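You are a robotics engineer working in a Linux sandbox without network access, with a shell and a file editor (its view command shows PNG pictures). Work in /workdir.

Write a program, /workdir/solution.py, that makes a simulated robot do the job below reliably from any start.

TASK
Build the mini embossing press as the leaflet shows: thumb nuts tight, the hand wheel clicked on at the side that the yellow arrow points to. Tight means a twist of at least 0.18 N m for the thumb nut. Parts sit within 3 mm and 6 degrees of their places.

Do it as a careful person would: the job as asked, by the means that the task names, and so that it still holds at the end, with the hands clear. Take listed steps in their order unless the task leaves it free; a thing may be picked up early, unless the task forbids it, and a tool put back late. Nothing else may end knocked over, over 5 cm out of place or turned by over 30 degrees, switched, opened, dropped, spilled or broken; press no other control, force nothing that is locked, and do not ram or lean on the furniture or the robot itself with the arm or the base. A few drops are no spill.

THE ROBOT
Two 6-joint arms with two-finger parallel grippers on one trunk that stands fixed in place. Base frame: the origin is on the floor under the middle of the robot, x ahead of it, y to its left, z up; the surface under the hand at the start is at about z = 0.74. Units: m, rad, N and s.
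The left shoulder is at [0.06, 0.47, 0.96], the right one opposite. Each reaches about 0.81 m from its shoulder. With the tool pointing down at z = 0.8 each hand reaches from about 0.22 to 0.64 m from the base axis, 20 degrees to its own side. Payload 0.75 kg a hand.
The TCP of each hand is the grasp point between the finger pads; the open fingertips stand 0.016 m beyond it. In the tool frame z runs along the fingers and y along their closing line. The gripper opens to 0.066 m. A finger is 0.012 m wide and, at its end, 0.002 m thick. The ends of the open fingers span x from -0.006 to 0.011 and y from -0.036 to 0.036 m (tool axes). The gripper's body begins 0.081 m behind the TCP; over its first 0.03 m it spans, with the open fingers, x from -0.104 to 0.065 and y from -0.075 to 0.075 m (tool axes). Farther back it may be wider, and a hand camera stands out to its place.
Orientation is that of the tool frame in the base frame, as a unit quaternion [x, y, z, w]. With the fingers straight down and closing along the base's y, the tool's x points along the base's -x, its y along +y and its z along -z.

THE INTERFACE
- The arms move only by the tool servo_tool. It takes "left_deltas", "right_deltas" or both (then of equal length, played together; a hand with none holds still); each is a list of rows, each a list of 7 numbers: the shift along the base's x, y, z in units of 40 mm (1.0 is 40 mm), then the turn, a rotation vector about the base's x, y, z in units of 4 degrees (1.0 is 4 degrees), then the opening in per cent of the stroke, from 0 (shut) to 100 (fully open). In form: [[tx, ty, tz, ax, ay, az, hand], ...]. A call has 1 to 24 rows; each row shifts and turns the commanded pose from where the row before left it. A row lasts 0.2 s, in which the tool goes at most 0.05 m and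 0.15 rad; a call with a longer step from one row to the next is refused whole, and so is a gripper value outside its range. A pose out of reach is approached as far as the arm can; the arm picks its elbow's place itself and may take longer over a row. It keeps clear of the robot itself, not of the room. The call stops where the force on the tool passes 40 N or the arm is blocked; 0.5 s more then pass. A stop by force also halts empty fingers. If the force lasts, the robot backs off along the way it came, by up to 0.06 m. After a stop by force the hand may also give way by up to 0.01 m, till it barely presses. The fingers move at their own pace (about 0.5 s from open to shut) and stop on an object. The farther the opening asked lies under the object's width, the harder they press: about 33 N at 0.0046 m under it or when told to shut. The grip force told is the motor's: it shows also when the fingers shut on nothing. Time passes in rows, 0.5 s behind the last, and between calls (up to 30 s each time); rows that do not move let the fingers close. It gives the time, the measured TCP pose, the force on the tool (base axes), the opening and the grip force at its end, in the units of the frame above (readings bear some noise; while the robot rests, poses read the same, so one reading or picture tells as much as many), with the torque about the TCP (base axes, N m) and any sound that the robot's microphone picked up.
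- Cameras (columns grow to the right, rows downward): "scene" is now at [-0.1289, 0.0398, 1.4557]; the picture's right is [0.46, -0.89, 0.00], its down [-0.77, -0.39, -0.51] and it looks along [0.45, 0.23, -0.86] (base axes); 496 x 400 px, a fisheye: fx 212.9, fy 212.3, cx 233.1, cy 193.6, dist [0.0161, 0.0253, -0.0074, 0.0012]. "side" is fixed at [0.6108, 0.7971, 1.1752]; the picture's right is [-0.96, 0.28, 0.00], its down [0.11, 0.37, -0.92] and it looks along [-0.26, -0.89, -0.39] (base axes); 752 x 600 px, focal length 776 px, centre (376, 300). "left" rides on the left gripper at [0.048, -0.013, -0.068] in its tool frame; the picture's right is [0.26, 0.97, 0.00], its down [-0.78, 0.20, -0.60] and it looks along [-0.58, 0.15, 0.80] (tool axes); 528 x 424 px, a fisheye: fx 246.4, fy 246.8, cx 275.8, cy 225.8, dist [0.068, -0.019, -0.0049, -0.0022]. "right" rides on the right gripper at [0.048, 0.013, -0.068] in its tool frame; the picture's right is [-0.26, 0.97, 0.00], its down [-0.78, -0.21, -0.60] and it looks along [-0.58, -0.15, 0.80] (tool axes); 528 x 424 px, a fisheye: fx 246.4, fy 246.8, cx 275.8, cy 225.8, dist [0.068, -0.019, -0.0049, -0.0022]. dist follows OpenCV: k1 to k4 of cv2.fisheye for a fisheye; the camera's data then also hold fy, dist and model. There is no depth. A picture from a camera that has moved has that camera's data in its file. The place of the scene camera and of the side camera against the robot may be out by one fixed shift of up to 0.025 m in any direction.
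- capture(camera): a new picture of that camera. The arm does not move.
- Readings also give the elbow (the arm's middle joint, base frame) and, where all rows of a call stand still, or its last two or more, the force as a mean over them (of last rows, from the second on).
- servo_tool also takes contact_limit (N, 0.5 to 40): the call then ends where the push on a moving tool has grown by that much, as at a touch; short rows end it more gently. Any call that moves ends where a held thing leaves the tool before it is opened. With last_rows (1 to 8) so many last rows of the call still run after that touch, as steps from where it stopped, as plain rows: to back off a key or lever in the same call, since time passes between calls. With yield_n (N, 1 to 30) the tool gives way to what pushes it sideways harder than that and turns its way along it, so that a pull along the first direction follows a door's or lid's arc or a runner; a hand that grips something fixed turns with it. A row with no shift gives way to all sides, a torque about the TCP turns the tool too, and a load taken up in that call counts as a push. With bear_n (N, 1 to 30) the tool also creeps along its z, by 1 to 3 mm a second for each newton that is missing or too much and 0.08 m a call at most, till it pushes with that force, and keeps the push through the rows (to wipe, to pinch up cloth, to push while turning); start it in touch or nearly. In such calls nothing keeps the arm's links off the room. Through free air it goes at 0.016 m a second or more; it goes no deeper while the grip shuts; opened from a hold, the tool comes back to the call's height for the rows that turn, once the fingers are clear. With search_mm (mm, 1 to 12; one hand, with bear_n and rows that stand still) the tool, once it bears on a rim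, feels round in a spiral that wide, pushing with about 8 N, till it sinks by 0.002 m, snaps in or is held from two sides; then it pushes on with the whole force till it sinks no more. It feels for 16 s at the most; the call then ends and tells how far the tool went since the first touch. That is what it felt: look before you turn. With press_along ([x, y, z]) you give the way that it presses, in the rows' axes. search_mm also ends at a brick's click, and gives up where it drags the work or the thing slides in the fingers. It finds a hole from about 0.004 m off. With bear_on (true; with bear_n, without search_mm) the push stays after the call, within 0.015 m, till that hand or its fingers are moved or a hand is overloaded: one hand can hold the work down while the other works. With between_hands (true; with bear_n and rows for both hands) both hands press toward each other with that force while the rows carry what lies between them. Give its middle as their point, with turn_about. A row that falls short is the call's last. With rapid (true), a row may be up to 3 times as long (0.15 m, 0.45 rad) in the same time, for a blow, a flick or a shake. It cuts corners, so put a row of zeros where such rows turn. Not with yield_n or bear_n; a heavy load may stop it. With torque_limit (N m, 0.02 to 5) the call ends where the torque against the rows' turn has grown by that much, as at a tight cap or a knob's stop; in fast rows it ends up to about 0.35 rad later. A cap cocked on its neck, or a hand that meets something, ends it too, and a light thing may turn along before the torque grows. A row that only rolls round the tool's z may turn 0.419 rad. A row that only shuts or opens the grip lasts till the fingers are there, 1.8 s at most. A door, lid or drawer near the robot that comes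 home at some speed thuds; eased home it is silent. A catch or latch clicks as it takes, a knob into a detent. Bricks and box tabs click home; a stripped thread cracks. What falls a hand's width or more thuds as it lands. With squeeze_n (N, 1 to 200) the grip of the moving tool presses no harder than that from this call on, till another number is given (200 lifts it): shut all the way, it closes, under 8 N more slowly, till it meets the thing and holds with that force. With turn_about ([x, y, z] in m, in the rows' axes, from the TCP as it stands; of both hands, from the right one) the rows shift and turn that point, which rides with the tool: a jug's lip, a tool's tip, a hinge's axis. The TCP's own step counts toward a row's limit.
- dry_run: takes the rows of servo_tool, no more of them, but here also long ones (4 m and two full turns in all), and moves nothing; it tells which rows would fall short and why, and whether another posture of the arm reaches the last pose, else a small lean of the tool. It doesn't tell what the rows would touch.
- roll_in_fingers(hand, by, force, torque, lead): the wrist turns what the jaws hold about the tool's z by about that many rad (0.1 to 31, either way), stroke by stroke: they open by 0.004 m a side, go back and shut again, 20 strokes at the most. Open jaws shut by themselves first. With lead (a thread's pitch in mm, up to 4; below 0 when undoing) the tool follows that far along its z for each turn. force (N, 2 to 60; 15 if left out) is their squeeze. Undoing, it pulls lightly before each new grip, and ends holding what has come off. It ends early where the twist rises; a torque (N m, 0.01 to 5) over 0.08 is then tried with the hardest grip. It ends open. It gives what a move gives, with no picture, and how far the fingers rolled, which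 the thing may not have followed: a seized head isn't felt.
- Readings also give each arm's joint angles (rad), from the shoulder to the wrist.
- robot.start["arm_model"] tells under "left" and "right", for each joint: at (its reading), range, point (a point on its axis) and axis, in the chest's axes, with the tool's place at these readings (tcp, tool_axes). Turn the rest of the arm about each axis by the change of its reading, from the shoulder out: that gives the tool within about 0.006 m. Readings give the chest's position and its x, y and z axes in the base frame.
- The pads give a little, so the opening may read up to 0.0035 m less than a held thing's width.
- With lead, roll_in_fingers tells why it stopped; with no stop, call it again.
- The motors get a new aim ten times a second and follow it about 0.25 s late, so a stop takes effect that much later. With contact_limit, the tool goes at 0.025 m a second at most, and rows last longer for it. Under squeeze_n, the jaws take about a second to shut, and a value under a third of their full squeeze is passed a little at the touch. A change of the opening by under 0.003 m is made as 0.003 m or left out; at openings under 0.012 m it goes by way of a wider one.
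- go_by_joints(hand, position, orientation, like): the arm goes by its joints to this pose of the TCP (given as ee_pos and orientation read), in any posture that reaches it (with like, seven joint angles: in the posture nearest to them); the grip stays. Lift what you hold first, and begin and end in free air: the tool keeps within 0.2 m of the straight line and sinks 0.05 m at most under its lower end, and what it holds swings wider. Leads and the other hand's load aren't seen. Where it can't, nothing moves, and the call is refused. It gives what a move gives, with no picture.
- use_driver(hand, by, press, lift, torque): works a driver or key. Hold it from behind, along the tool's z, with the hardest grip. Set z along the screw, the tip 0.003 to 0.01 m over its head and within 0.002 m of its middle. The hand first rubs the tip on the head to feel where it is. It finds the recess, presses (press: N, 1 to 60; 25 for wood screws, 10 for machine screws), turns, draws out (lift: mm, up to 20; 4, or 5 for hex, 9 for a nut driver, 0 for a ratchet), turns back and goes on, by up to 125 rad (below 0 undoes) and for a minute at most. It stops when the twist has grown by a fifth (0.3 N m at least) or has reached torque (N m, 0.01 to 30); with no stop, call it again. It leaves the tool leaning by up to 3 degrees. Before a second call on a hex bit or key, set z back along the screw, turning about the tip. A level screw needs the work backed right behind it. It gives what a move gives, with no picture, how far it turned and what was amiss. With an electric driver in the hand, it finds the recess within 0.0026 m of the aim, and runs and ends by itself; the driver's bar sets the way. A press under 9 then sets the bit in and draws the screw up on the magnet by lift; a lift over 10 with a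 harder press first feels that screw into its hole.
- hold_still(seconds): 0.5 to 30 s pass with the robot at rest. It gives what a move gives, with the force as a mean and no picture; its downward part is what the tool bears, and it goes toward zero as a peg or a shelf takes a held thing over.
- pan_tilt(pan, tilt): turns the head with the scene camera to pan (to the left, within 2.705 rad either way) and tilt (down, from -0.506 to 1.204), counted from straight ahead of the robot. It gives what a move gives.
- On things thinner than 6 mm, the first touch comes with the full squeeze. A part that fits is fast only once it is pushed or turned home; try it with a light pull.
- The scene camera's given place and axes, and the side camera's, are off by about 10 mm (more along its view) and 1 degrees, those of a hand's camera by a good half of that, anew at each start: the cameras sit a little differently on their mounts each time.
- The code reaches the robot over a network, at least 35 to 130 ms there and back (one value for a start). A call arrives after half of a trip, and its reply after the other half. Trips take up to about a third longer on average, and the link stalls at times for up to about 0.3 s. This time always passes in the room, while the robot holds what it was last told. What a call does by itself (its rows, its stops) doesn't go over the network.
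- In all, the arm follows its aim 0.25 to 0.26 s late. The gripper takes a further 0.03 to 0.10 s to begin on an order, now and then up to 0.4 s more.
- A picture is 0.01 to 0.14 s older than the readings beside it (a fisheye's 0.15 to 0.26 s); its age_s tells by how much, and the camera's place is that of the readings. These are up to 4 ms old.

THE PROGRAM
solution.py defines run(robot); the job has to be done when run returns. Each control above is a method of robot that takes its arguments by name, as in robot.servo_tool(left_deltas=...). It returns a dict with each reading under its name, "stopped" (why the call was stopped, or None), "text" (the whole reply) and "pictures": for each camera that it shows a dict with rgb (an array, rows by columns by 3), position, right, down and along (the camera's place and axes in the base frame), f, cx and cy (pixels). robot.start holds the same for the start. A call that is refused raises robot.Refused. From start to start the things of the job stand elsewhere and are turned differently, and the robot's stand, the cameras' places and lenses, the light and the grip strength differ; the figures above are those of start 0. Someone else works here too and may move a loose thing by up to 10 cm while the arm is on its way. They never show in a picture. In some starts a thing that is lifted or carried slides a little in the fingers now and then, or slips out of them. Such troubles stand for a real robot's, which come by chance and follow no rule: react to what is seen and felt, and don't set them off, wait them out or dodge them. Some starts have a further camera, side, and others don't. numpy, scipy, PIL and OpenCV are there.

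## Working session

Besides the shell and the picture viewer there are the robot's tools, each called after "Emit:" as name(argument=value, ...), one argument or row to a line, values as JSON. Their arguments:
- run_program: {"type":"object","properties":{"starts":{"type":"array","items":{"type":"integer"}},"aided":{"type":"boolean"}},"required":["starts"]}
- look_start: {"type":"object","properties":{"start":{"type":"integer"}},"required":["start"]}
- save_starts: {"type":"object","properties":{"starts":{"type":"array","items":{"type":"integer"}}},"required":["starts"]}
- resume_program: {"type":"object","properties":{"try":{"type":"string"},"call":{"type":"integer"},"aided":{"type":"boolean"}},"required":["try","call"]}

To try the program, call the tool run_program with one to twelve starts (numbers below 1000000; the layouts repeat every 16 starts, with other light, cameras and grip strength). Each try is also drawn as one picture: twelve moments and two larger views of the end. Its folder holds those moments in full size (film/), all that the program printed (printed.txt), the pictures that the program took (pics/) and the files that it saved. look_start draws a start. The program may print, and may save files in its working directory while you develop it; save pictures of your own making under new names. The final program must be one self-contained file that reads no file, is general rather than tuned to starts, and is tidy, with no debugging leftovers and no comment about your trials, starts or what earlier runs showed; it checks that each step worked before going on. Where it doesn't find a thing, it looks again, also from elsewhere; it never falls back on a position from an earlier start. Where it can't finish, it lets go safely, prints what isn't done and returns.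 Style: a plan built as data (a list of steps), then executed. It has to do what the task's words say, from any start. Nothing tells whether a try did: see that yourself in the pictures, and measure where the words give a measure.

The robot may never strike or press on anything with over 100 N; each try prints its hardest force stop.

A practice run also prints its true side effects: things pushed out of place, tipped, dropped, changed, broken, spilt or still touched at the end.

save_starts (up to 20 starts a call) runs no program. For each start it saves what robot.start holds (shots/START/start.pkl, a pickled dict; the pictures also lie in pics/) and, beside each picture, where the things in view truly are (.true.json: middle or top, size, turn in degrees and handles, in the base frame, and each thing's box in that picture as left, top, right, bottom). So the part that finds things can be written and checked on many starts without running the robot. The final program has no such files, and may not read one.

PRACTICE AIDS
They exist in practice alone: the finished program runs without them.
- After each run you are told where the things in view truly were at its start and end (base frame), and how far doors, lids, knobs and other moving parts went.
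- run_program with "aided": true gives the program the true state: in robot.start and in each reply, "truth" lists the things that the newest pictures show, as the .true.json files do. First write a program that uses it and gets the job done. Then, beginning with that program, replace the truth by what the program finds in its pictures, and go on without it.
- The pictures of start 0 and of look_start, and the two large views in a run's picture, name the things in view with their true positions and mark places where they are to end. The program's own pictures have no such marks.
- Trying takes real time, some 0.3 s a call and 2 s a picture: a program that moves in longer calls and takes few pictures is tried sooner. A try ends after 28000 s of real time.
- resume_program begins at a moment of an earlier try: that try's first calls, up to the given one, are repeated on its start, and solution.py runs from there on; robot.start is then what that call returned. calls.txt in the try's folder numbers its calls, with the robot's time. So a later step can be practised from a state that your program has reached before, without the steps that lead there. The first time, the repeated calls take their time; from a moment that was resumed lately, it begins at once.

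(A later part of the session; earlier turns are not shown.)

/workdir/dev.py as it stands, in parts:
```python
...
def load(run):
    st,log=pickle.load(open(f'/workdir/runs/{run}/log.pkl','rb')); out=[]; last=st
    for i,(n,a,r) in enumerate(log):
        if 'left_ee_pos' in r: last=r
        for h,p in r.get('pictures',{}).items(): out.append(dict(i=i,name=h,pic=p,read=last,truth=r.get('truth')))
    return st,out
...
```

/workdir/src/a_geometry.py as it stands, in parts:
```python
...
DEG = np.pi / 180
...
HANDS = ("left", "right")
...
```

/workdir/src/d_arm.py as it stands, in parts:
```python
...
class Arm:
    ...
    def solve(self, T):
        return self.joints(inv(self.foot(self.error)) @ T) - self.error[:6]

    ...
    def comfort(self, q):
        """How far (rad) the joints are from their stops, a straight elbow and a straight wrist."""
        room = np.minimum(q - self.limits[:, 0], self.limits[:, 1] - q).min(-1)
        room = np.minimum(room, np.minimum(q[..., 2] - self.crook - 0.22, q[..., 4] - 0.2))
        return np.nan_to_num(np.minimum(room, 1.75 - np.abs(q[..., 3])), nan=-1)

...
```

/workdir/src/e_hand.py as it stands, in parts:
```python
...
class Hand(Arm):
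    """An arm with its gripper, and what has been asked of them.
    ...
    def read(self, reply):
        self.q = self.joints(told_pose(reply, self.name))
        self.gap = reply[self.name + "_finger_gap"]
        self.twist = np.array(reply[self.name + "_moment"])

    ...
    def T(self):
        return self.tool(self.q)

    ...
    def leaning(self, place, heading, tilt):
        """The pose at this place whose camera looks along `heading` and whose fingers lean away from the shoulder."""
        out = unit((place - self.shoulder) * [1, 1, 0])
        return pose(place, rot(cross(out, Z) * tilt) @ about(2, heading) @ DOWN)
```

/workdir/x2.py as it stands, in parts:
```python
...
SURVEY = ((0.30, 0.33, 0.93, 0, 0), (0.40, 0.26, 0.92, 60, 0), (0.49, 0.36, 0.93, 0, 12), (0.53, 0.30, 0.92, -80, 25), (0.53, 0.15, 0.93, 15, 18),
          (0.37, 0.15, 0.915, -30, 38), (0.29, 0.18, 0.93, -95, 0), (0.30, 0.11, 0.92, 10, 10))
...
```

```bash
cd /workdir; cat src/c_vision.py src/d_arm.py
```

```text
# ---------------------------------------------------------------- pictures

class View:
    """One picture with the camera's lens, and its pose T as far as it is known."""

    def __init__(self, picture, T=None, info=None):
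        self.rgb = picture["rgb"]
        self.image = self.rgb.astype(np.float32)
        self.focal = np.array([picture["f"], picture.get("fy", picture["f"])])
        self.centre = np.array([picture["cx"], picture["cy"]])
        self.dist = picture.get("dist") if picture.get("model") == "fisheye" else None
        axes = np.array([picture["right"], picture["down"], picture["along"]]).T
        self.told = pose(picture["position"], Rotation.from_matrix(axes).as_matrix())
        self.T = self.told if T is None else T
        self.prior, self.info = self.T, info
        self.smooth = cv2.GaussianBlur(self.image, (0, 0), 0.8)
        lit = cv2.morphologyEx((self.smooth.max(2) > 9).astype(np.uint8), cv2.MORPH_OPEN, np.ones((5, 5)))
        hull = cv2.convexHull(cv2.findNonZero(lit))
        self.valid = cv2.erode(cv2.fillConvexPoly(np.zeros_like(lit), hull, 1), np.ones((9, 9)),
                               borderValue=0) > 0
        self.hiders = []
        self.ridges = None
        self.odds = None

    def bent(self, theta):
        if self.dist is None:
            return np.tan(theta)
        k, t2 = self.dist, theta * theta
        return theta * (1 + t2 * (k[0] + t2 * (k[1] + t2 * (k[2] + t2 * k[3]))))

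    def project(self, points):
        local = (points - self.T[:3, 3]) @ self.T[:3, :3]
        off = np.hypot(local[..., 0], local[..., 1]) + 1e-12
        theta = np.arctan2(off, local[..., 2])
        bent = np.where(theta < 1.35, self.bent(np.minimum(theta, 1.35)), 10)
        return local[..., :2] * (bent / off)[..., None] * self.focal + self.centre

    def rays(self, pixels):
        """Unit rays through the pixels, in the camera's axes."""
        flat = (pixels - self.centre) / self.focal
        off = np.linalg.norm(flat, axis=-1) + 1e-12
        table = np.linspace(0, 1.35, 600)
        theta = np.interp(off, self.bent(table), table)
        return np.concatenate([flat * (np.sin(theta) / off)[..., None], np.cos(theta)[..., None]], -1)

    def inside(self, pixels):
        height, width = self.valid.shape
        u = np.clip(pixels, 0, [width - 1, height - 1]).round().astype(int)
        return self.valid[u[..., 1], u[..., 0]]

    def sample(self, image, pixels):
        u = pixels.astype(np.float32)
        return cv2.remap(image, u[..., 0], u[..., 1], cv2.INTER_LINEAR, borderMode=cv2.BORDER_REPLICATE)

    def chance(self, pixels, paint):
        """How likely the pixels are to show those colours."""
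        if self.odds is None:
            return np.ones(pixels.shape[:-1])
        height, width = self.valid.shape
        u = np.clip(pixels, 0, [width - 1, height - 1]).round().astype(int)
        return self.odds[u[..., 1], u[..., 0], paint]

    def find_ridges(self, wanted):
        """Thin bright lines within the mask: a ray to each point on one, the normal of its plane, a weight."""
        grey = cv2.GaussianBlur(np.log(self.image.mean(2) + 8), (0, 0), 1.1)
        gx, gy, xx, yy, xy = (cv2.Sobel(grey, -1, i, j) / (8 if i + j == 1 else 4)
                              for i, j in ((1, 0), (0, 1), (2, 0), (0, 2), (1, 1)))
        half = (xx - yy) / 2
        spread = np.hypot(half, xy)
        height = spread - (xx + yy) / 2
        weight = np.clip(height, 0, 0.02) * wanted
        a, b, total = (cv2.GaussianBlur(v * weight, (0, 0), 2.5) for v in (half, xy, spread))
        rows, columns = np.nonzero(wanted & self.valid & (height > 0.003) & (np.hypot(gx, gy) < 0.6 * height)
                                   & (np.hypot(a, b) > 0.75 * total))
        at = rows, columns
        heading = 0.5 * np.arctan2(b[at], a[at])
        along = np.stack([np.cos(heading), np.sin(heading)], 1)
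        across = along[:, ::-1] * [1, -1]
        pixels = np.stack([columns, rows], 1) \
            + across * (dot(np.stack([gx[at], gy[at]], 1), across) / height[at])[:, None]
        rays = self.rays(pixels)
        self.ridges = rays, unit(cross(rays, self.rays(pixels + along / 2))), np.clip(height[at] / 0.012, 0, 1)


class Body:
    """A shape at a pose T. With `info` it is free to move in a fit, tied that strongly to `prior`."""

    def __init__(self, shape, T, info=None):
        self.shape, self.T, self.prior, self.info = shape, T, T, info

    def solids(self, grow=0.0):
        return self.shape.convex.moved(self.T, grow)

    def middle(self):
        return apply(self.T, self.shape.middle)


def outline(view, body):
    """The edge samples of a body that face the camera: their numbers, their places
    in the body's frame, their outward directions and whether they lie on its silhouette."""
    s = body.shape
    sight = s.point - apply(inv(body.T), view.T[:3, 3])
    look = unit(sight)
    face1, face2 = -dot(s.n1, look), -dot(s.n2, look)
    side = cross(s.tangent, look)
    slant = np.linalg.norm(side, axis=1)
    side /= slant[:, None] + 1e-9
    rod = s.kind == ROUND
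    ridge = unit(s.n1 + s.n2)
    side *= np.where(rod, s.n1[:, 0], np.sign(dot(side, ridge)))[:, None]
    sine = np.clip(s.radius / (np.linalg.norm(sight, axis=1) * slant + 1e-9), 0, 0.9)[:, None]
    side = side * np.sqrt(1 - sine ** 2) - unit(look - s.tangent * dot(look, s.tangent)[:, None]) * sine
    rim = ((face1 > 0) != (face2 > 0)) | rod
    crease = np.minimum(face1, face2) > np.where(s.kind == MARK, 0.25, 0.12)
    k = np.nonzero((rim | crease) & (slant > 0.25) & (s.kind != BLIND))[0]
    out = np.where(rim[:, None], side, ridge)[k]
    return k, s.point[k] + out * s.radius[k, None], out, rim[k]


class Edges:
    """The edges of one body as seen in one view."""

    def __init__(self, view, body, others=()):
        self.view, self.body = view, body
        k, place, out, rim = outline(view, body)
        world, eye = apply(body.T, place), view.T[:3, 3]
        keep = view.inside(view.project(world))
        lifted = world + out @ body.T[:3, :3].T * 0.5 * MM
        keep[keep] = body.solids(-0.25 * MM).hit(eye, lifted[keep]) > 1
        self.facing = keep.sum()
        hiders = view.hiders + [other.solids(0.3 * MM) for other in others if other is not body]
        if hiders:
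            near = lifted[keep] + unit(eye - lifted[keep]) * 1.5 * MM
            keep[keep] = Solids.joined(hiders).hit(eye, near) > 1
        self.k, self.place, self.out, self.rim = k[keep], place[keep], out[keep], rim[keep]
        self.weight = self.strength = self.share = self.offset = np.zeros(len(self.k))

    def search(self, reach):
        """Look across each predicted edge for the nearest good edge in the picture."""
        view, s, k = self.view, self.body.shape, self.k
        if not len(k):
            return
        R = self.body.T[:3, :3]
        world = apply(self.body.T, self.place)
        self.pixels = pixels = view.project(world)
        run = view.project(world + s.tangent[k] @ R.T * s.length[k, None]) - pixels
        along = unit(run)
        across = along[:, ::-1] * [1, -1]
        across *= np.where(dot(across, view.project(world + self.out @ R.T * MM) - pixels) < 0, -1, 1)[:, None]
        pitch = 0.5 if reach <= 6 else 1.0
        lead = int(1 / pitch)
        steps = np.arange(-reach - 1 - pitch, reach + 1 + 1.5 * pitch, pitch)
        line = pixels[:, None] + across[:, None] * steps[:, None]
        profile = sum(view.sample(view.image, line + along[:, None] * t) for t in (-1.2, 0, 1.2)) / 3
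        rise = profile[:, 2 * lead:] - profile[:, :-2 * lead]
        level = profile[:, lead:-lead].mean(2) + 30
        slope = np.sqrt(dot(rise, rise) / 3 + dot(rise, rise) - rise.sum(2) ** 2 / 3)
        left, peak, right = slope[:, :-2], slope[:, 1:-1], slope[:, 2:]
        steps, line = steps[lead + 1:-lead - 1], line[:, lead + 1:-lead - 1]
        contrast = (peak / level[:, 1:-1]) ** 2
        paint = s.paint[k, None]
        inner, outer = (view.chance(line + across[:, None] * t, paint) for t in (-2, 2))
        rim = self.rim[:, None]
        fits = np.where(rim, (0.05 + 0.95 * inner) * (1 - 0.4 * outer), 0.6 * (0.05 + 0.95 * np.maximum(inner, outer)))
        good = contrast / (contrast + 0.06 ** 2) * contrast ** 0.15 * fits * ((peak >= left) & (peak > right))
        best = (good / (1 + (steps / (0.6 * reach)) ** 2)).argmax(1)
        at = np.arange(len(k)), best
        bend = np.minimum(left[at] - 2 * peak[at] + right[at], -1e-6)
        self.offset = steps[best] + pitch * np.clip(0.5 * (left[at] - right[at]) / bend, -0.5, 0.5)
        found = pixels + across * self.offset[:, None]
        self.found = found
        self.plane = unit(cross(view.rays(found), view.rays(found + along / 2)))
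        sharp = self.rim | (s.kind[k] == MARK)
        self.share = np.minimum(np.linalg.norm(run, axis=1) / 4, 1) \
            * np.where(sharp, 1, np.where(s.radius[k] > 0.8 * MM, 0.05, 0.25))
        self.strength = np.minimum(good[at] / 0.3, 1)
        self.weight = self.share * self.strength

    def errors(self):
        """Distances in pixels from the edges found, and how they change as the points move."""
        world = apply(self.body.T, self.place)
        sight = world - self.view.T[:3, 3]
        slope = self.plane @ self.view.T[:3, :3].T * (self.view.focal[0] / np.linalg.norm(sight, axis=1))[:, None]
        return dot(slope, sight), slope, world

    def support(self):
        """How much of the expected outline is there, and how much was expected."""
        if not len(self.k):
            return 0.0, 0.0
        return (self.weight / (1 + (self.errors()[0] / 1.2) ** 4)).sum(), self.share.sum()


class GridLines:
    """The board's printed grid as seen in one view. The world's x and y run along its lines."""

    body = None

    def __init__(self, view):
        self.view = view
        self.search(0)

    def search(self, reach):
        rays, planes, weight = self.view.ridges
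        R = self.view.T[:3, :3]
        lean = np.abs(planes @ R.T)[:, :2]
        keep = (lean.min(1) < 0.1) & (lean.max(1) > 0.25) & ((rays @ R.T)[:, 2] < -0.25)
        self.k = np.nonzero(keep)[0]
        self.rays, self.axis, self.weight = rays[keep], lean[keep].argmax(1), weight[keep] * 0.15

    def errors(self):
        T, at = self.view.T, (np.arange(len(self.k)), self.axis)
        rays = self.rays @ T[:3, :3].T
        length = (BOARD_TOP - T[2, 3]) / rays[:, 2]
        world = T[:3, 3] + rays * length[:, None]
        off = (world[at] + GRID / 2) % GRID - GRID / 2
        slope = np.eye(3)[self.axis]
        slope[:, 2] = -rays[at] / rays[:, 2]
        scale = self.view.focal[0] / (length * np.linalg.norm(slope, axis=1))
        return -off * scale, slope * scale[:, None], world

    def support(self):
        if not len(self.k):
            return 0.0, 0.0
        return (self.weight / (1 + (self.errors()[0] / 0.8) ** 4)).sum(), self.weight.sum()


def settle(sightings, free, scale):
    """One robust Gauss-Newton step of the free views and bodies; returns the information matrix."""
    slot = {id(thing): slice(6 * i, 6 * i + 6) for i, thing in enumerate(free)}
    H, g = np.zeros((6 * len(free),) * 2), np.zeros(6 * len(free))
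    for thing in free:
        own = slot[id(thing)]
        H[own, own] = thing.info
        g[own] = thing.info @ between(thing.prior, thing.T)
    for seen in sightings:
        if not len(seen.k):
            continue
        error, slope, world = seen.errors()
        weight = seen.weight / (1 + (error / scale) ** 2) ** 2 / max(0.6, scale / 2) ** 2
        parts = [(slot[id(thing)], sign * np.hstack([slope, cross(world - thing.T[:3, 3], slope)]))
                 for thing, sign in ((seen.body, 1), (seen.view, -1)) if id(thing) in slot]
        for own, J in parts:
            g[own] += J.T @ (weight * error)
            for other, K in parts:
                H[own, other] += (J.T * weight) @ K
    step = -np.linalg.solve(H, g)
    for thing in free:
        thing.T = nudged(thing.T, step[slot[id(thing)]])
    return H


def fit(views, bodies, free, reaches, others=(), grid=False):
    """Move the free views and bodies until the bodies' edges match the pictures."""
    for reach in reaches:
        sightings = [Edges(view, body, others) for view in views for body in bodies]
        sightings += [GridLines(view) for view in views if grid and view.ridges is not None]
        for seen in sightings:
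            seen.search(reach)
        for scale in (0.7, 0.4, 0.3):
            H = settle(sightings, free, max(reach * scale, 0.9))
    return sightings, H


def square_to_grid(view):
    """Turn a view, and set its height, so that the ridges in it become the board's grid.
    Returns the pose, whose x and y are right but for whole squares, or None."""
    rays, planes, weight = view.ridges
    R, p = view.T[:3, :3], view.T[:3, 3].copy()
    keep = (rays @ R.T)[:, 2] < -0.3
    rays, planes, weight = rays[keep], planes[keep], weight[keep]
    if len(rays) < 150:
        return None
    at = np.arange(len(rays))
    for scale in (0.15, 0.12, 0.08, 0.06, 0.04, 0.04, 0.03, 0.03):
        normals = planes @ R.T
        axis = np.abs(normals[:, :2]).argmin(1)
        error, J = normals[at, axis], cross(normals, np.eye(3)[axis])
        w = weight / (1 + (error / scale) ** 2) ** 2
        R = rot(-np.linalg.solve((J.T * w) @ J + 0.5 * np.eye(3), (J.T * w) @ error)) @ R
    axis, weight = 1 - axis, weight * (np.abs(error) < 0.08)
    down = rays @ R.T
    run = down[at, axis] / -down[:, 2]
    heights = p[2] - BOARD_TOP + np.arange(-0.03, 0.03, 0.0005)
    waves = np.exp(2j * np.pi * heights[:, None] * run / GRID) * weight
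    sums = np.stack([waves[:, axis == j].sum(1) for j in (0, 1)], 1)
    best = np.abs(sums).sum(1).argmax()
    p[2] = BOARD_TOP + heights[best]
    p[:2] += (-np.angle(sums[best]) / (2 * np.pi) * GRID - p[:2] + GRID / 2) % GRID - GRID / 2
    return pose(p, R)
# ---------------------------------------------------------------- one arm's geometry

TOOL_AT_ZERO = np.array([[0.0, 0, 1], [0, 1, 0], [-1, 0, 0]])
DOWN = np.diag([-1.0, 1, -1])
ERROR_SIGMAS = np.r_[[0.01, 0.01, 0.01, 0.06, 0.06, 0.02], [0.012] * 3, [0.005, 0.005, 0.04],
                     [0.008] * 3, [0.008] * 3]


def about(axis, a):
    """Rotation matrices about a coordinate axis, for an angle or an array of them."""
    a = np.asarray(a, float)
    R = np.zeros(a.shape + (3, 3))
    i, j = (axis + 1) % 3, (axis + 2) % 3
    R[..., axis, axis] = 1
    R[..., i, i] = R[..., j, j] = np.cos(a)
    R[..., j, i] = np.sin(a)
    R[..., i, j] = -np.sin(a)
    return R


def told_pose(reply, hand):
    return pose(reply[hand + "_ee_pos"], Rotation.from_quat(reply[hand + "_orientation"]).as_matrix())


class Arm:
    """Six joints: waist, shoulder, elbow, and a wrist that rolls, pitches and rolls.

    `chain` and `joints` convert between joint angles and the pose that the robot tells.
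    `tool` and `solve` do the same for the true pose in the world, using `error`: the joints'
    offsets, a shift and turn of the arm's foot, and a shift and turn of the camera on its mount.
    These are learnt from every picture that shows where the camera is."""

    def __init__(self, start, hand):
        model = start["arm_model"][hand]
        used = [i for i, (low, high) in enumerate(model["range"]) if high > low]
        points = np.array(model["point"])[used]
        self.limits = np.array(model["range"])[used]
        self.sense = np.sign(model["axis"][used[0]][2])
        self.shoulder = points[1] + start["chest position"]
        upper = points[2] - points[1]
        self.upper, self.fore = np.linalg.norm(upper), np.linalg.norm(points[4] - points[2])
        self.hand = np.linalg.norm(model["tcp"] - points[4])
        heading = about(2, self.sense * model["at"][used[0]]) @ X
        self.crook = np.arctan2(upper @ heading, upper[2]) - model["at"][used[1]]
        self.mount = inv(told_pose(start, hand)) @ View(start["pictures"][hand]).told
        self.error = np.zeros(len(ERROR_SIGMAS))
        self.fixes = []

    def chain(self, q, places=False):
        waist = about(2, self.sense * q[0])
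        fore = waist @ about(1, q[1] + q[2] - np.pi / 2)
        rolled = fore @ about(0, self.sense * q[3])
        R = rolled @ about(1, q[4]) @ about(0, self.sense * q[5]) @ TOOL_AT_ZERO
        elbow = self.shoulder + waist @ about(1, q[1] + self.crook) @ Z * self.upper
        wrist = elbow + fore[:, 0] * self.fore
        T = pose(wrist + R[:, 2] * self.hand, R)
        if not places:
            return T
        axes = np.array([Z * self.sense, waist[:, 1], waist[:, 1], fore[:, 0] * self.sense,
                         rolled[:, 1], R[:, 2] * self.sense])
        return T, np.array([self.shoulder, self.shoulder, elbow, wrist, wrist, wrist]), axes

    def jacobian(self, q):
        T, places, axes = self.chain(q, True)
        return np.vstack([cross(axes, T[:3, 3] - places).T, axes.T])

    def joints(self, T):
        """Joint angles for one told pose or many, elbow up and wrist pitched down; NaN out of reach."""
        R = T[..., :3, :3]
        wrist = T[..., :3, 3] - R[..., 2] * self.hand - self.shoulder
        heading = np.arctan2(wrist[..., 1], wrist[..., 0])
        span = np.linalg.norm(wrist, axis=-1)
        with np.errstate(invalid="ignore"):
            lift = np.arccos((span ** 2 + self.upper ** 2 - self.fore ** 2) / (2 * span * self.upper))
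            bend = np.arccos((span ** 2 - self.upper ** 2 - self.fore ** 2) / (2 * self.upper * self.fore))
        lean = np.arccos(wrist[..., 2] / span) - lift
        fore = about(2, heading) @ about(1, lean + bend - np.pi / 2)
        W = np.swapaxes(fore, -1, -2) @ R @ TOOL_AT_ZERO.T
        return np.stack([self.sense * heading, lean - self.crook, bend + self.crook,
                         self.sense * np.arctan2(W[..., 1, 0], -W[..., 2, 0]),
                         np.arccos(np.clip(W[..., 0, 0], -1, 1)),
                         self.sense * np.arctan2(W[..., 0, 1], W[..., 0, 2])], -1)

    def foot(self, error):
        R = rot(error[9:12])
        return pose(self.shoulder + error[6:9] - R @ self.shoulder, R)

    def tool(self, q, error=None):
        error = self.error if error is None else error
        return self.foot(error) @ self.chain(q + error[:6])

    def solve(self, T):
        return self.joints(inv(self.foot(self.error)) @ T) - self.error[:6]

    def eye(self, error=None):
        """The camera's pose in the tool's frame."""
        return nudged(self.mount, (self.error if error is None else error)[12:])

    def camera(self, q, error=None):
        return self.tool(q, error) @ self.eye(error)

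    def comfort(self, q):
        """How far (rad) the joints are from their stops, a straight elbow and a straight wrist."""
        room = np.minimum(q - self.limits[:, 0], self.limits[:, 1] - q).min(-1)
        room = np.minimum(room, np.minimum(q[..., 2] - self.crook - 0.22, q[..., 4] - 0.2))
        return np.nan_to_num(np.minimum(room, 1.75 - np.abs(q[..., 3])), nan=-1)

    def calibrate(self, rounds=2):
        """Fit `error` to the fixes: joint angles, the camera's pose there, and its information matrix."""
        for _ in range(rounds):
            H = np.diag(1 / ERROR_SIGMAS ** 2)
            g = -H @ self.error
            for q, T, info in self.fixes:
                tool, places, axes = self.chain(q + self.error[:6], True)
                at, R = (tool @ self.eye())[:3, 3], tool[:3, :3]
                J = np.zeros((6, len(self.error)))
                J[:, :6] = np.vstack([cross(axes, at - places).T, axes.T])
                J[:, 6:12] = np.eye(6)
                J[:3, 9:12] = cross(np.eye(3), at - self.shoulder).T
                J[:3, 12:15] = J[3:, 15:] = R
                miss = between(self.camera(q), T)
                weight = info / (1 + miss @ info @ miss / 30)
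                H += J.T @ weight @ J
                g += J.T @ weight @ miss
            self.error = self.error + np.linalg.solve(H, g)
```

```bash
cd /workdir; cat src/e_hand.py x2.py dev.py
```

```text
# ---------------------------------------------------------------- driving one arm

DEAD_BAND = np.array([2.0, 14.0, 5.5, 2.5, 3.5, 2.5]) * 1e-3
STIFFNESS = np.array([45.0, 265, 227, 10, 37, 10])
SAG = 0.045
OPEN = 66 * MM
ROW_SHIFT, ROW_TURN = 0.045, 0.14


class Hand(Arm):
    """An arm with its gripper, and what has been asked of them.

    `q` is where the joints are and `want` where they should be. The motors are sent to `aim`,
    which leads `want` by the sag and by `slack`, the part of the friction's dead band taken up."""

    def __init__(self, start, name):
        super().__init__(start, name)
        self.name = name
        self.read(start)
        self.want = self.q
        self.slack = np.zeros(6)
        self.aim = self.q - self.sag(self.q)
        self.opening = OPEN
        self.part = None
        self.grasp = None

    def read(self, reply):
        self.q = self.joints(told_pose(reply, self.name))
        self.gap = reply[self.name + "_finger_gap"]
        self.twist = np.array(reply[self.name + "_moment"])

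    @property
    def T(self):
        return self.tool(self.q)

    def sag(self, q):
        reach = np.linalg.norm((self.chain(q)[:3, 3] - self.shoulder)[:2])
        return np.array([0, SAG * reach, 0, 0, 0, 0])

    def rows_to(self, aim):
        """Rows that take the command to these joint angles."""
        step = between(self.chain(self.aim), self.chain(aim))
        self.aim = aim
        count = int(max(np.linalg.norm(step[:3]) / ROW_SHIFT, np.linalg.norm(step[3:]) / ROW_TURN)) + 1
        row = np.r_[step[:3] / 0.04, step[3:] / (4 * DEG)] / count
        return [row.tolist() + [float(100 * np.clip(self.opening / OPEN, 0, 1))]] * count

    def rows(self, path):
        """Rows that lead the joints along the path, crossing the dead band where a joint turns back."""
        rows = []
        for q in path:
            step = q - self.want
            slack = np.where(np.abs(step) > 2e-4, np.sign(step) * DEAD_BAND, self.slack)
            rows += self.rows_to(self.aim + step + slack - self.slack - self.sag(q) + self.sag(self.want))
            self.want, self.slack = q, slack
        return rows

    def easing(self):
        """Rows that take all strain off the joints without moving them."""
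        aim = self.aim + self.q - self.want - self.slack
        self.want, self.slack = self.q, np.zeros(6)
        return self.rows_to(aim)

    def forget_aim(self):
        """After a stop the robot commands the pose that it has."""
        self.want, self.slack, self.aim = self.q, np.zeros(6), self.q

    def give(self, q, force, torque=(0, 0, 0)):
        """How far the joints must be asked beyond q for the tool to push and twist that hard."""
        return self.jacobian(q).T @ np.r_[force, torque] / STIFFNESS

    def trim(self, miss, lever, tolerance):
        """The joint step that best makes up for a small miss of the point at `lever` from the TCP.
        A joint that would have to turn back is used only if that is worth its uncertain dead band."""
        J = self.jacobian(self.q + self.error[:6])
        J[:3] += cross(J[3:].T, lever).T
        J, miss = J / tolerance[:, None], miss / tolerance
        best, least = np.zeros(6), miss @ miss
        for used in itertools.product((0, 1), repeat=5):
            K = J * np.r_[1, used]
            step = np.linalg.solve(K.T @ K + np.eye(6) / 0.03 ** 2, K.T @ miss)
            doubt = (0.15 * np.abs(np.sign(step) * DEAD_BAND - self.slack) + 3e-4) * (step != 0)
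            cost = ((J @ step - miss) ** 2).sum() + ((J * doubt) ** 2).sum()
            if cost < least:
                best, least = step, cost
        return best

    def swing(self, start, end, shift=0.032, turn=0.115):
        """A path from one posture to another, straight in joint space."""
        marks = [self.chain(start + (end - start) * t) for t in np.linspace(0, 1, 7)]
        moves = np.array([apart(a, b) for a, b in zip(marks, marks[1:])])
        count = int((moves / [shift, turn]).max() * 6) + 1
        return [start + (end - start) * t for t in np.arange(1, count + 1) / count]

    def line(self, start, end, shift=0.008, turn=0.06):
        """A path of the true tool from one pose to another, straight in space."""
        step = between(start, end)
        count = int(max(np.linalg.norm(step[:3]) / shift, np.linalg.norm(step[3:]) / turn)) + 1
        return list(self.solve(np.array([nudged(start, step * t) for t in np.arange(1, count + 1) / count])))

    def leaning(self, place, heading, tilt):
        """The pose at this place whose camera looks along `heading` and whose fingers lean away from the shoulder."""
        out = unit((place - self.shoulder) * [1, 1, 0])
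        return pose(place, rot(cross(out, Z) * tilt) @ about(2, heading) @ DOWN)
import pickle, time
SURVEY = ((0.30, 0.33, 0.93, 0, 0), (0.40, 0.26, 0.92, 60, 0), (0.49, 0.36, 0.93, 0, 12), (0.53, 0.30, 0.92, -80, 25), (0.53, 0.15, 0.93, 15, 18),
          (0.37, 0.15, 0.915, -30, 38), (0.29, 0.18, 0.93, -95, 0), (0.30, 0.11, 0.92, 10, 10))
def run(robot):
    st=robot.start; log=[]; H={h:Hand(st,h) for h in HANDS}
    def call(n,**k):
        r=getattr(robot,n)(**k); log.append((n,k,r))
        if 'left_ee_pos' in r:
            for h in H.values(): h.read(r)
            if r['stopped'] or 'reach' in r['text']: print(r['text'])
        return r
    def play(rows,still=0):
        n=max(map(len,rows.values()))+still
        for h in rows: rows[h]=rows[h]+[[0]*6+rows[h][-1][6:]]*(n-len(rows[h]))
        for i in range(0,n,24): call('servo_tool',**{h+'_deltas':r[i:i+24] for h,r in rows.items()})
    for x,y,z,heading,tilt in SURVEY:
        goal={}
        for h,s in zip(H.values(),(1,-1)):
            goal[h.name]=h.solve(h.leaning(np.array([x,y*s,z]),heading*s*DEG,tilt*DEG)); assert h.comfort(goal[h.name])>0
        play({h.name:h.rows(h.swing(h.q,goal[h.name])) for h in H.values()},3)
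        print(*[np.round(between(h.T,h.tool(goal[h.name]))*1000,1) for h in H.values()])
        for h in H.values(): h.want=h.q
        for h in HANDS: call('capture',camera=h)
    tol=np.r_[0.25*MM,0.25*MM,1.5*MM,[0.3*DEG]*3]; rng=np.random.default_rng(0)
    G={h.name:h.leaning(np.array([0.48,0.12*s,0.93]),0,0.3) for h,s in zip(H.values(),(1,-1))}
    play({h.name:h.rows(h.swing(h.q,h.solve(G[h.name]))) for h in H.values()},1)
    for n in range(4):
        for i in range(4):
            rows={}; E=[]
            for h in H.values():
                h.want=h.q; e=between(h.T,G[h.name]); rows[h.name]=h.rows([h.q+h.trim(e,np.zeros(3),tol)]); E.append(np.round(e*1000,1))
            print(n,i,*E); play(rows,1)
        G={h:shifted(T,np.r_[rng.normal(0,1.5,2),-1]*MM) for h,T in G.items()}
    pickle.dump((st,log),open('log.pkl','wb'))
# development helpers
import pickle, time, glob, sys, json, os
for f in sorted(glob.glob('/workdir/src/*.py')):
    if os.path.basename(f)[0] in os.environ.get('MODS','abcdefghijklmnop'): exec(compile(open(f).read(),f,'exec'))
np.set_printoptions(precision=2,suppress=True,linewidth=200)
from PIL import Image
def load(run):
    st,log=pickle.load(open(f'/workdir/runs/{run}/log.pkl','rb')); out=[]; last=st
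    for i,(n,a,r) in enumerate(log):
        if 'left_ee_pos' in r: last=r
        for h,p in r.get('pictures',{}).items(): out.append(dict(i=i,name=h,pic=p,read=last,truth=r.get('truth')))
    return st,out
def draw(view,sightings,scale=2,box=None,flip=True):
    im=cv2.resize(view.rgb,None,fx=scale,fy=scale,interpolation=cv2.INTER_CUBIC)
    def P(u): return tuple(int(round(v)) for v in ((u+0.5)*scale-0.5)*16)
    for s in sightings:
        if s.view is not view or s.body is None or not len(s.k): continue
        e=s.errors()[0]; U=view.project(apply(s.body.T,s.place))
        for u,f,w,r in zip(U,s.found,s.strength,e):
            ok=abs(r)<1.2 and w>0.3
            cv2.circle(im,P(u),int(16*scale*0.28),(0,255,0) if ok else (255,0,0),-1,cv2.LINE_AA,4)
    if box is not None:
        (x,y),h=box; x,y,h=int(x*scale),int(y*scale),int(h*scale); im=cv2.copyMakeBorder(im,h*2,h*2,h*2,h*2,cv2.BORDER_CONSTANT)[max(y+h,0):y+3*h,max(x+h,0):x+3*h]
    return np.ascontiguousarray(im[::-1,::-1]) if flip else im
def mont(ims,cols,out,size=None,labels=None):
    if size: ims=[cv2.resize(i,(size,int(size*i.shape[0]/i.shape[1])),interpolation=cv2.INTER_AREA) for i in ims]
    h=max(i.shape[0] for i in ims); w=max(i.shape[1] for i in ims); W=np.zeros((h*((len(ims)+cols-1)//cols),w*cols,3),np.uint8)
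    for n,i in enumerate(ims):
        i=i.copy()
        if labels: cv2.putText(i,str(labels[n]),(3,14),0,0.45,(255,255,0),1,cv2.LINE_AA)
        W[n//cols*h:n//cols*h+i.shape[0],n%cols*w:n%cols*w+i.shape[1]]=i
    Image.fromarray(W).save(out)
def zoom(view,body,sightings,size=390,margin=1.15):
    U=view.project(apply(body.T,body.shape.hull)); U=U[view.inside(U)]
    if not len(U): return np.zeros((size,size,3),np.uint8)
    c=(U.min(0)+U.max(0))/2; h=max((U.max(0)-U.min(0)).max()/2*margin,20)
    return cv2.resize(draw(view,sightings,max(2,int(np.ceil(size/2/h))),(c,h)),(size,size),interpolation=cv2.INTER_AREA)
def greymask(v):
    s=cv2.GaussianBlur(v.image,(0,0),1.5)+4
    g=(np.abs(np.log(s[...,0]/s[...,2])-0.08)<0.2)&(np.abs(np.log(s[...,1]/s[...,2]))<0.15)&(s.mean(2)>60)
    return cv2.erode(g.astype(np.uint8),np.ones((5,5)))>0
```

```bash
cd /workdir; sed -i 's/(0.37, 0.15, 0.915, -30, 38)/(0.37, 0.15, 0.915, -30, 28)/' x2.py; cat src/a_geometry.py src/c_vision.py src/d_arm.py src/e_hand.py x2.py > solution.py; cat > t9.py <<'E'
exec(open('dev.py').read())
exec(open('x2.py').read())
for s in range(16):
    st=pickle.load(open(f'shots/{s}/start.pkl','rb'))
    H={h:Hand(st,h) for h in HANDS}
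    print(s,[round(float(h.comfort(h.solve(h.leaning(np.array([x,y*k,z]),hd*k*DEG,t*DEG)))),2) for x,y,z,hd,t in SURVEY for h,k in zip(H.values(),(1,-1))], list(st['pictures']), H['left'].shoulder, H['left'].T[:3,3], H['right'].T[:3,3])
E
python3 t9.py
```

```text
0 [0.9, 0.9, 0.96, 0.96, 0.77, 0.77, 0.49, 0.49, 0.65, 0.65, 0.32, 0.32, 0.96, 0.96, 0.77, 0.77] ['scene', 'right', 'left', 'side'] [0.06 0.47 0.96] [0.45 0.3  1.  ] [ 0.35 -0.05  0.99]
1 [0.9, 0.9, 0.96, 0.96, 0.77, 0.77, 0.49, 0.49, 0.65, 0.65, 0.32, 0.32, 0.96, 0.96, 0.77, 0.77] ['scene', 'right', 'left', 'side'] [0.06 0.47 0.96] [0.33 0.26 1.08] [ 0.35 -0.    0.99]
2 [0.9, 0.9, 0.96, 0.96, 0.77, 0.77, 0.49, 0.49, 0.65, 0.65, 0.32, 0.33, 0.96, 0.96, 0.77, 0.78] ['scene', 'right', 'left', 'side'] [0.06 0.47 0.96] [0.33 0.13 1.05] [ 0.37 -0.19  1.02]
3 [0.9, 0.9, 0.96, 0.96, 0.77, 0.77, 0.49, 0.49, 0.65, 0.65, 0.32, 0.32, 0.96, 0.96, 0.77, 0.77] ['scene', 'right', 'left', 'side'] [0.06 0.47 0.96] [0.33 0.12 1.01] [ 0.33 -0.12  1.01]
4 [0.9, 0.9, 0.96, 0.96, 0.77, 0.77, 0.49, 0.49, 0.65, 0.65, 0.33, 0.33, 0.96, 0.96, 0.77, 0.78] ['scene', 'right', 'left', 'side'] [0.06 0.47 0.96] [0.43 0.26 1.01] [ 0.34 -0.1   1.03]
5 [0.9, 0.9, 0.96, 0.96, 0.77, 0.77, 0.49, 0.49, 0.65, 0.65, 0.32, 0.32, 0.96, 0.96, 0.77, 0.77] ['scene', 'right', 'left', 'side'] [0.06 0.47 0.96] [0.38 0.32 1.  ] [ 0.28 -0.05  1.06]
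6 [0.9, 0.9, 0.96, 0.96, 0.77, 0.77, 0.49, 0.49, 0.65, 0.65, 0.32, 0.32, 0.96, 0.96, 0.77, 0.77] ['scene', 'right', 'left', 'side'] [0.06 0.47 0.96] [0.46 0.3  1.  ] [ 0.34 -0.08  0.96]
7 [0.9, 0.9, 0.96, 0.96, 0.77, 0.77, 0.49, 0.49, 0.65, 0.65, 0.32, 0.33, 0.96, 0.96, 0.77, 0.77] ['scene', 'right', 'left', 'side'] [0.06 0.47 0.96] [0.36 0.21 1.04] [ 0.4  -0.12  0.96]
8 [0.9, 0.9, 0.96, 0.96, 0.77, 0.77, 0.49, 0.49, 0.65, 0.65, 0.33, 0.33, 0.96, 0.96, 0.78, 0.77] ['scene', 'right', 'left', 'side'] [0.06 0.47 0.96] [0.32 0.15 1.04] [ 0.32 -0.14  1.02]
9 [0.9, 0.9, 0.96, 0.96, 0.77, 0.77, 0.49, 0.49, 0.65, 0.65, 0.33, 0.33, 0.96, 0.96, 0.77, 0.77] ['scene', 'right', 'left', 'side'] [0.06 0.47 0.96] [0.4  0.3  1.03] [ 0.28 -0.07  1.05]
10 [0.9, 0.9, 0.96, 0.96, 0.77, 0.77, 0.49, 0.49, 0.65, 0.65, 0.32, 0.32, 0.96, 0.96, 0.77, 0.77] ['scene', 'right', 'left', 'side'] [0.06 0.47 0.96] [0.39 0.32 1.03] [ 0.34 -0.08  0.99]
11 [0.9, 0.9, 0.96, 0.96, 0.77, 0.77, 0.49, 0.49, 0.65, 0.65, 0.33, 0.33, 0.96, 0.96, 0.78, 0.78] ['scene', 'right', 'left', 'side'] [0.06 0.47 0.96] [0.34 0.08 0.96] [ 0.36 -0.2   1.03]
12 [0.9, 0.9, 0.96, 0.96, 0.77, 0.77, 0.49, 0.49, 0.65, 0.65, 0.32, 0.32, 0.96, 0.96, 0.77, 0.77] ['scene', 'right', 'left', 'side'] [0.06 0.47 0.96] [0.35 0.3  1.01] [ 0.28 -0.08  1.05]
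13 [0.9, 0.9, 0.96, 0.96, 0.77, 0.77, 0.49, 0.49, 0.65, 0.65, 0.33, 0.33, 0.96, 0.96, 0.78, 0.77] ['scene', 'right', 'left', 'side'] [0.06 0.47 0.96] [0.32 0.16 1.07] [ 0.27 -0.11  1.07]
14 [0.9, 0.9, 0.96, 0.96, 0.77, 0.77, 0.49, 0.49, 0.65, 0.65, 0.32, 0.32, 0.96, 0.96, 0.77, 0.77] ['scene', 'right', 'left', 'side'] [0.06 0.47 0.96] [0.38 0.34 1.04] [ 0.35 -0.04  0.96]
15 [0.9, 0.9, 0.96, 0.96, 0.77, 0.77, 0.49, 0.49, 0.65, 0.65, 0.32, 0.32, 0.96, 0.96, 0.77, 0.77] ['scene', 'right', 'left', 'side'] [0.06 0.47 0.96] [0.34 0.09 1.  ] [ 0.35 -0.27  1.03]
```

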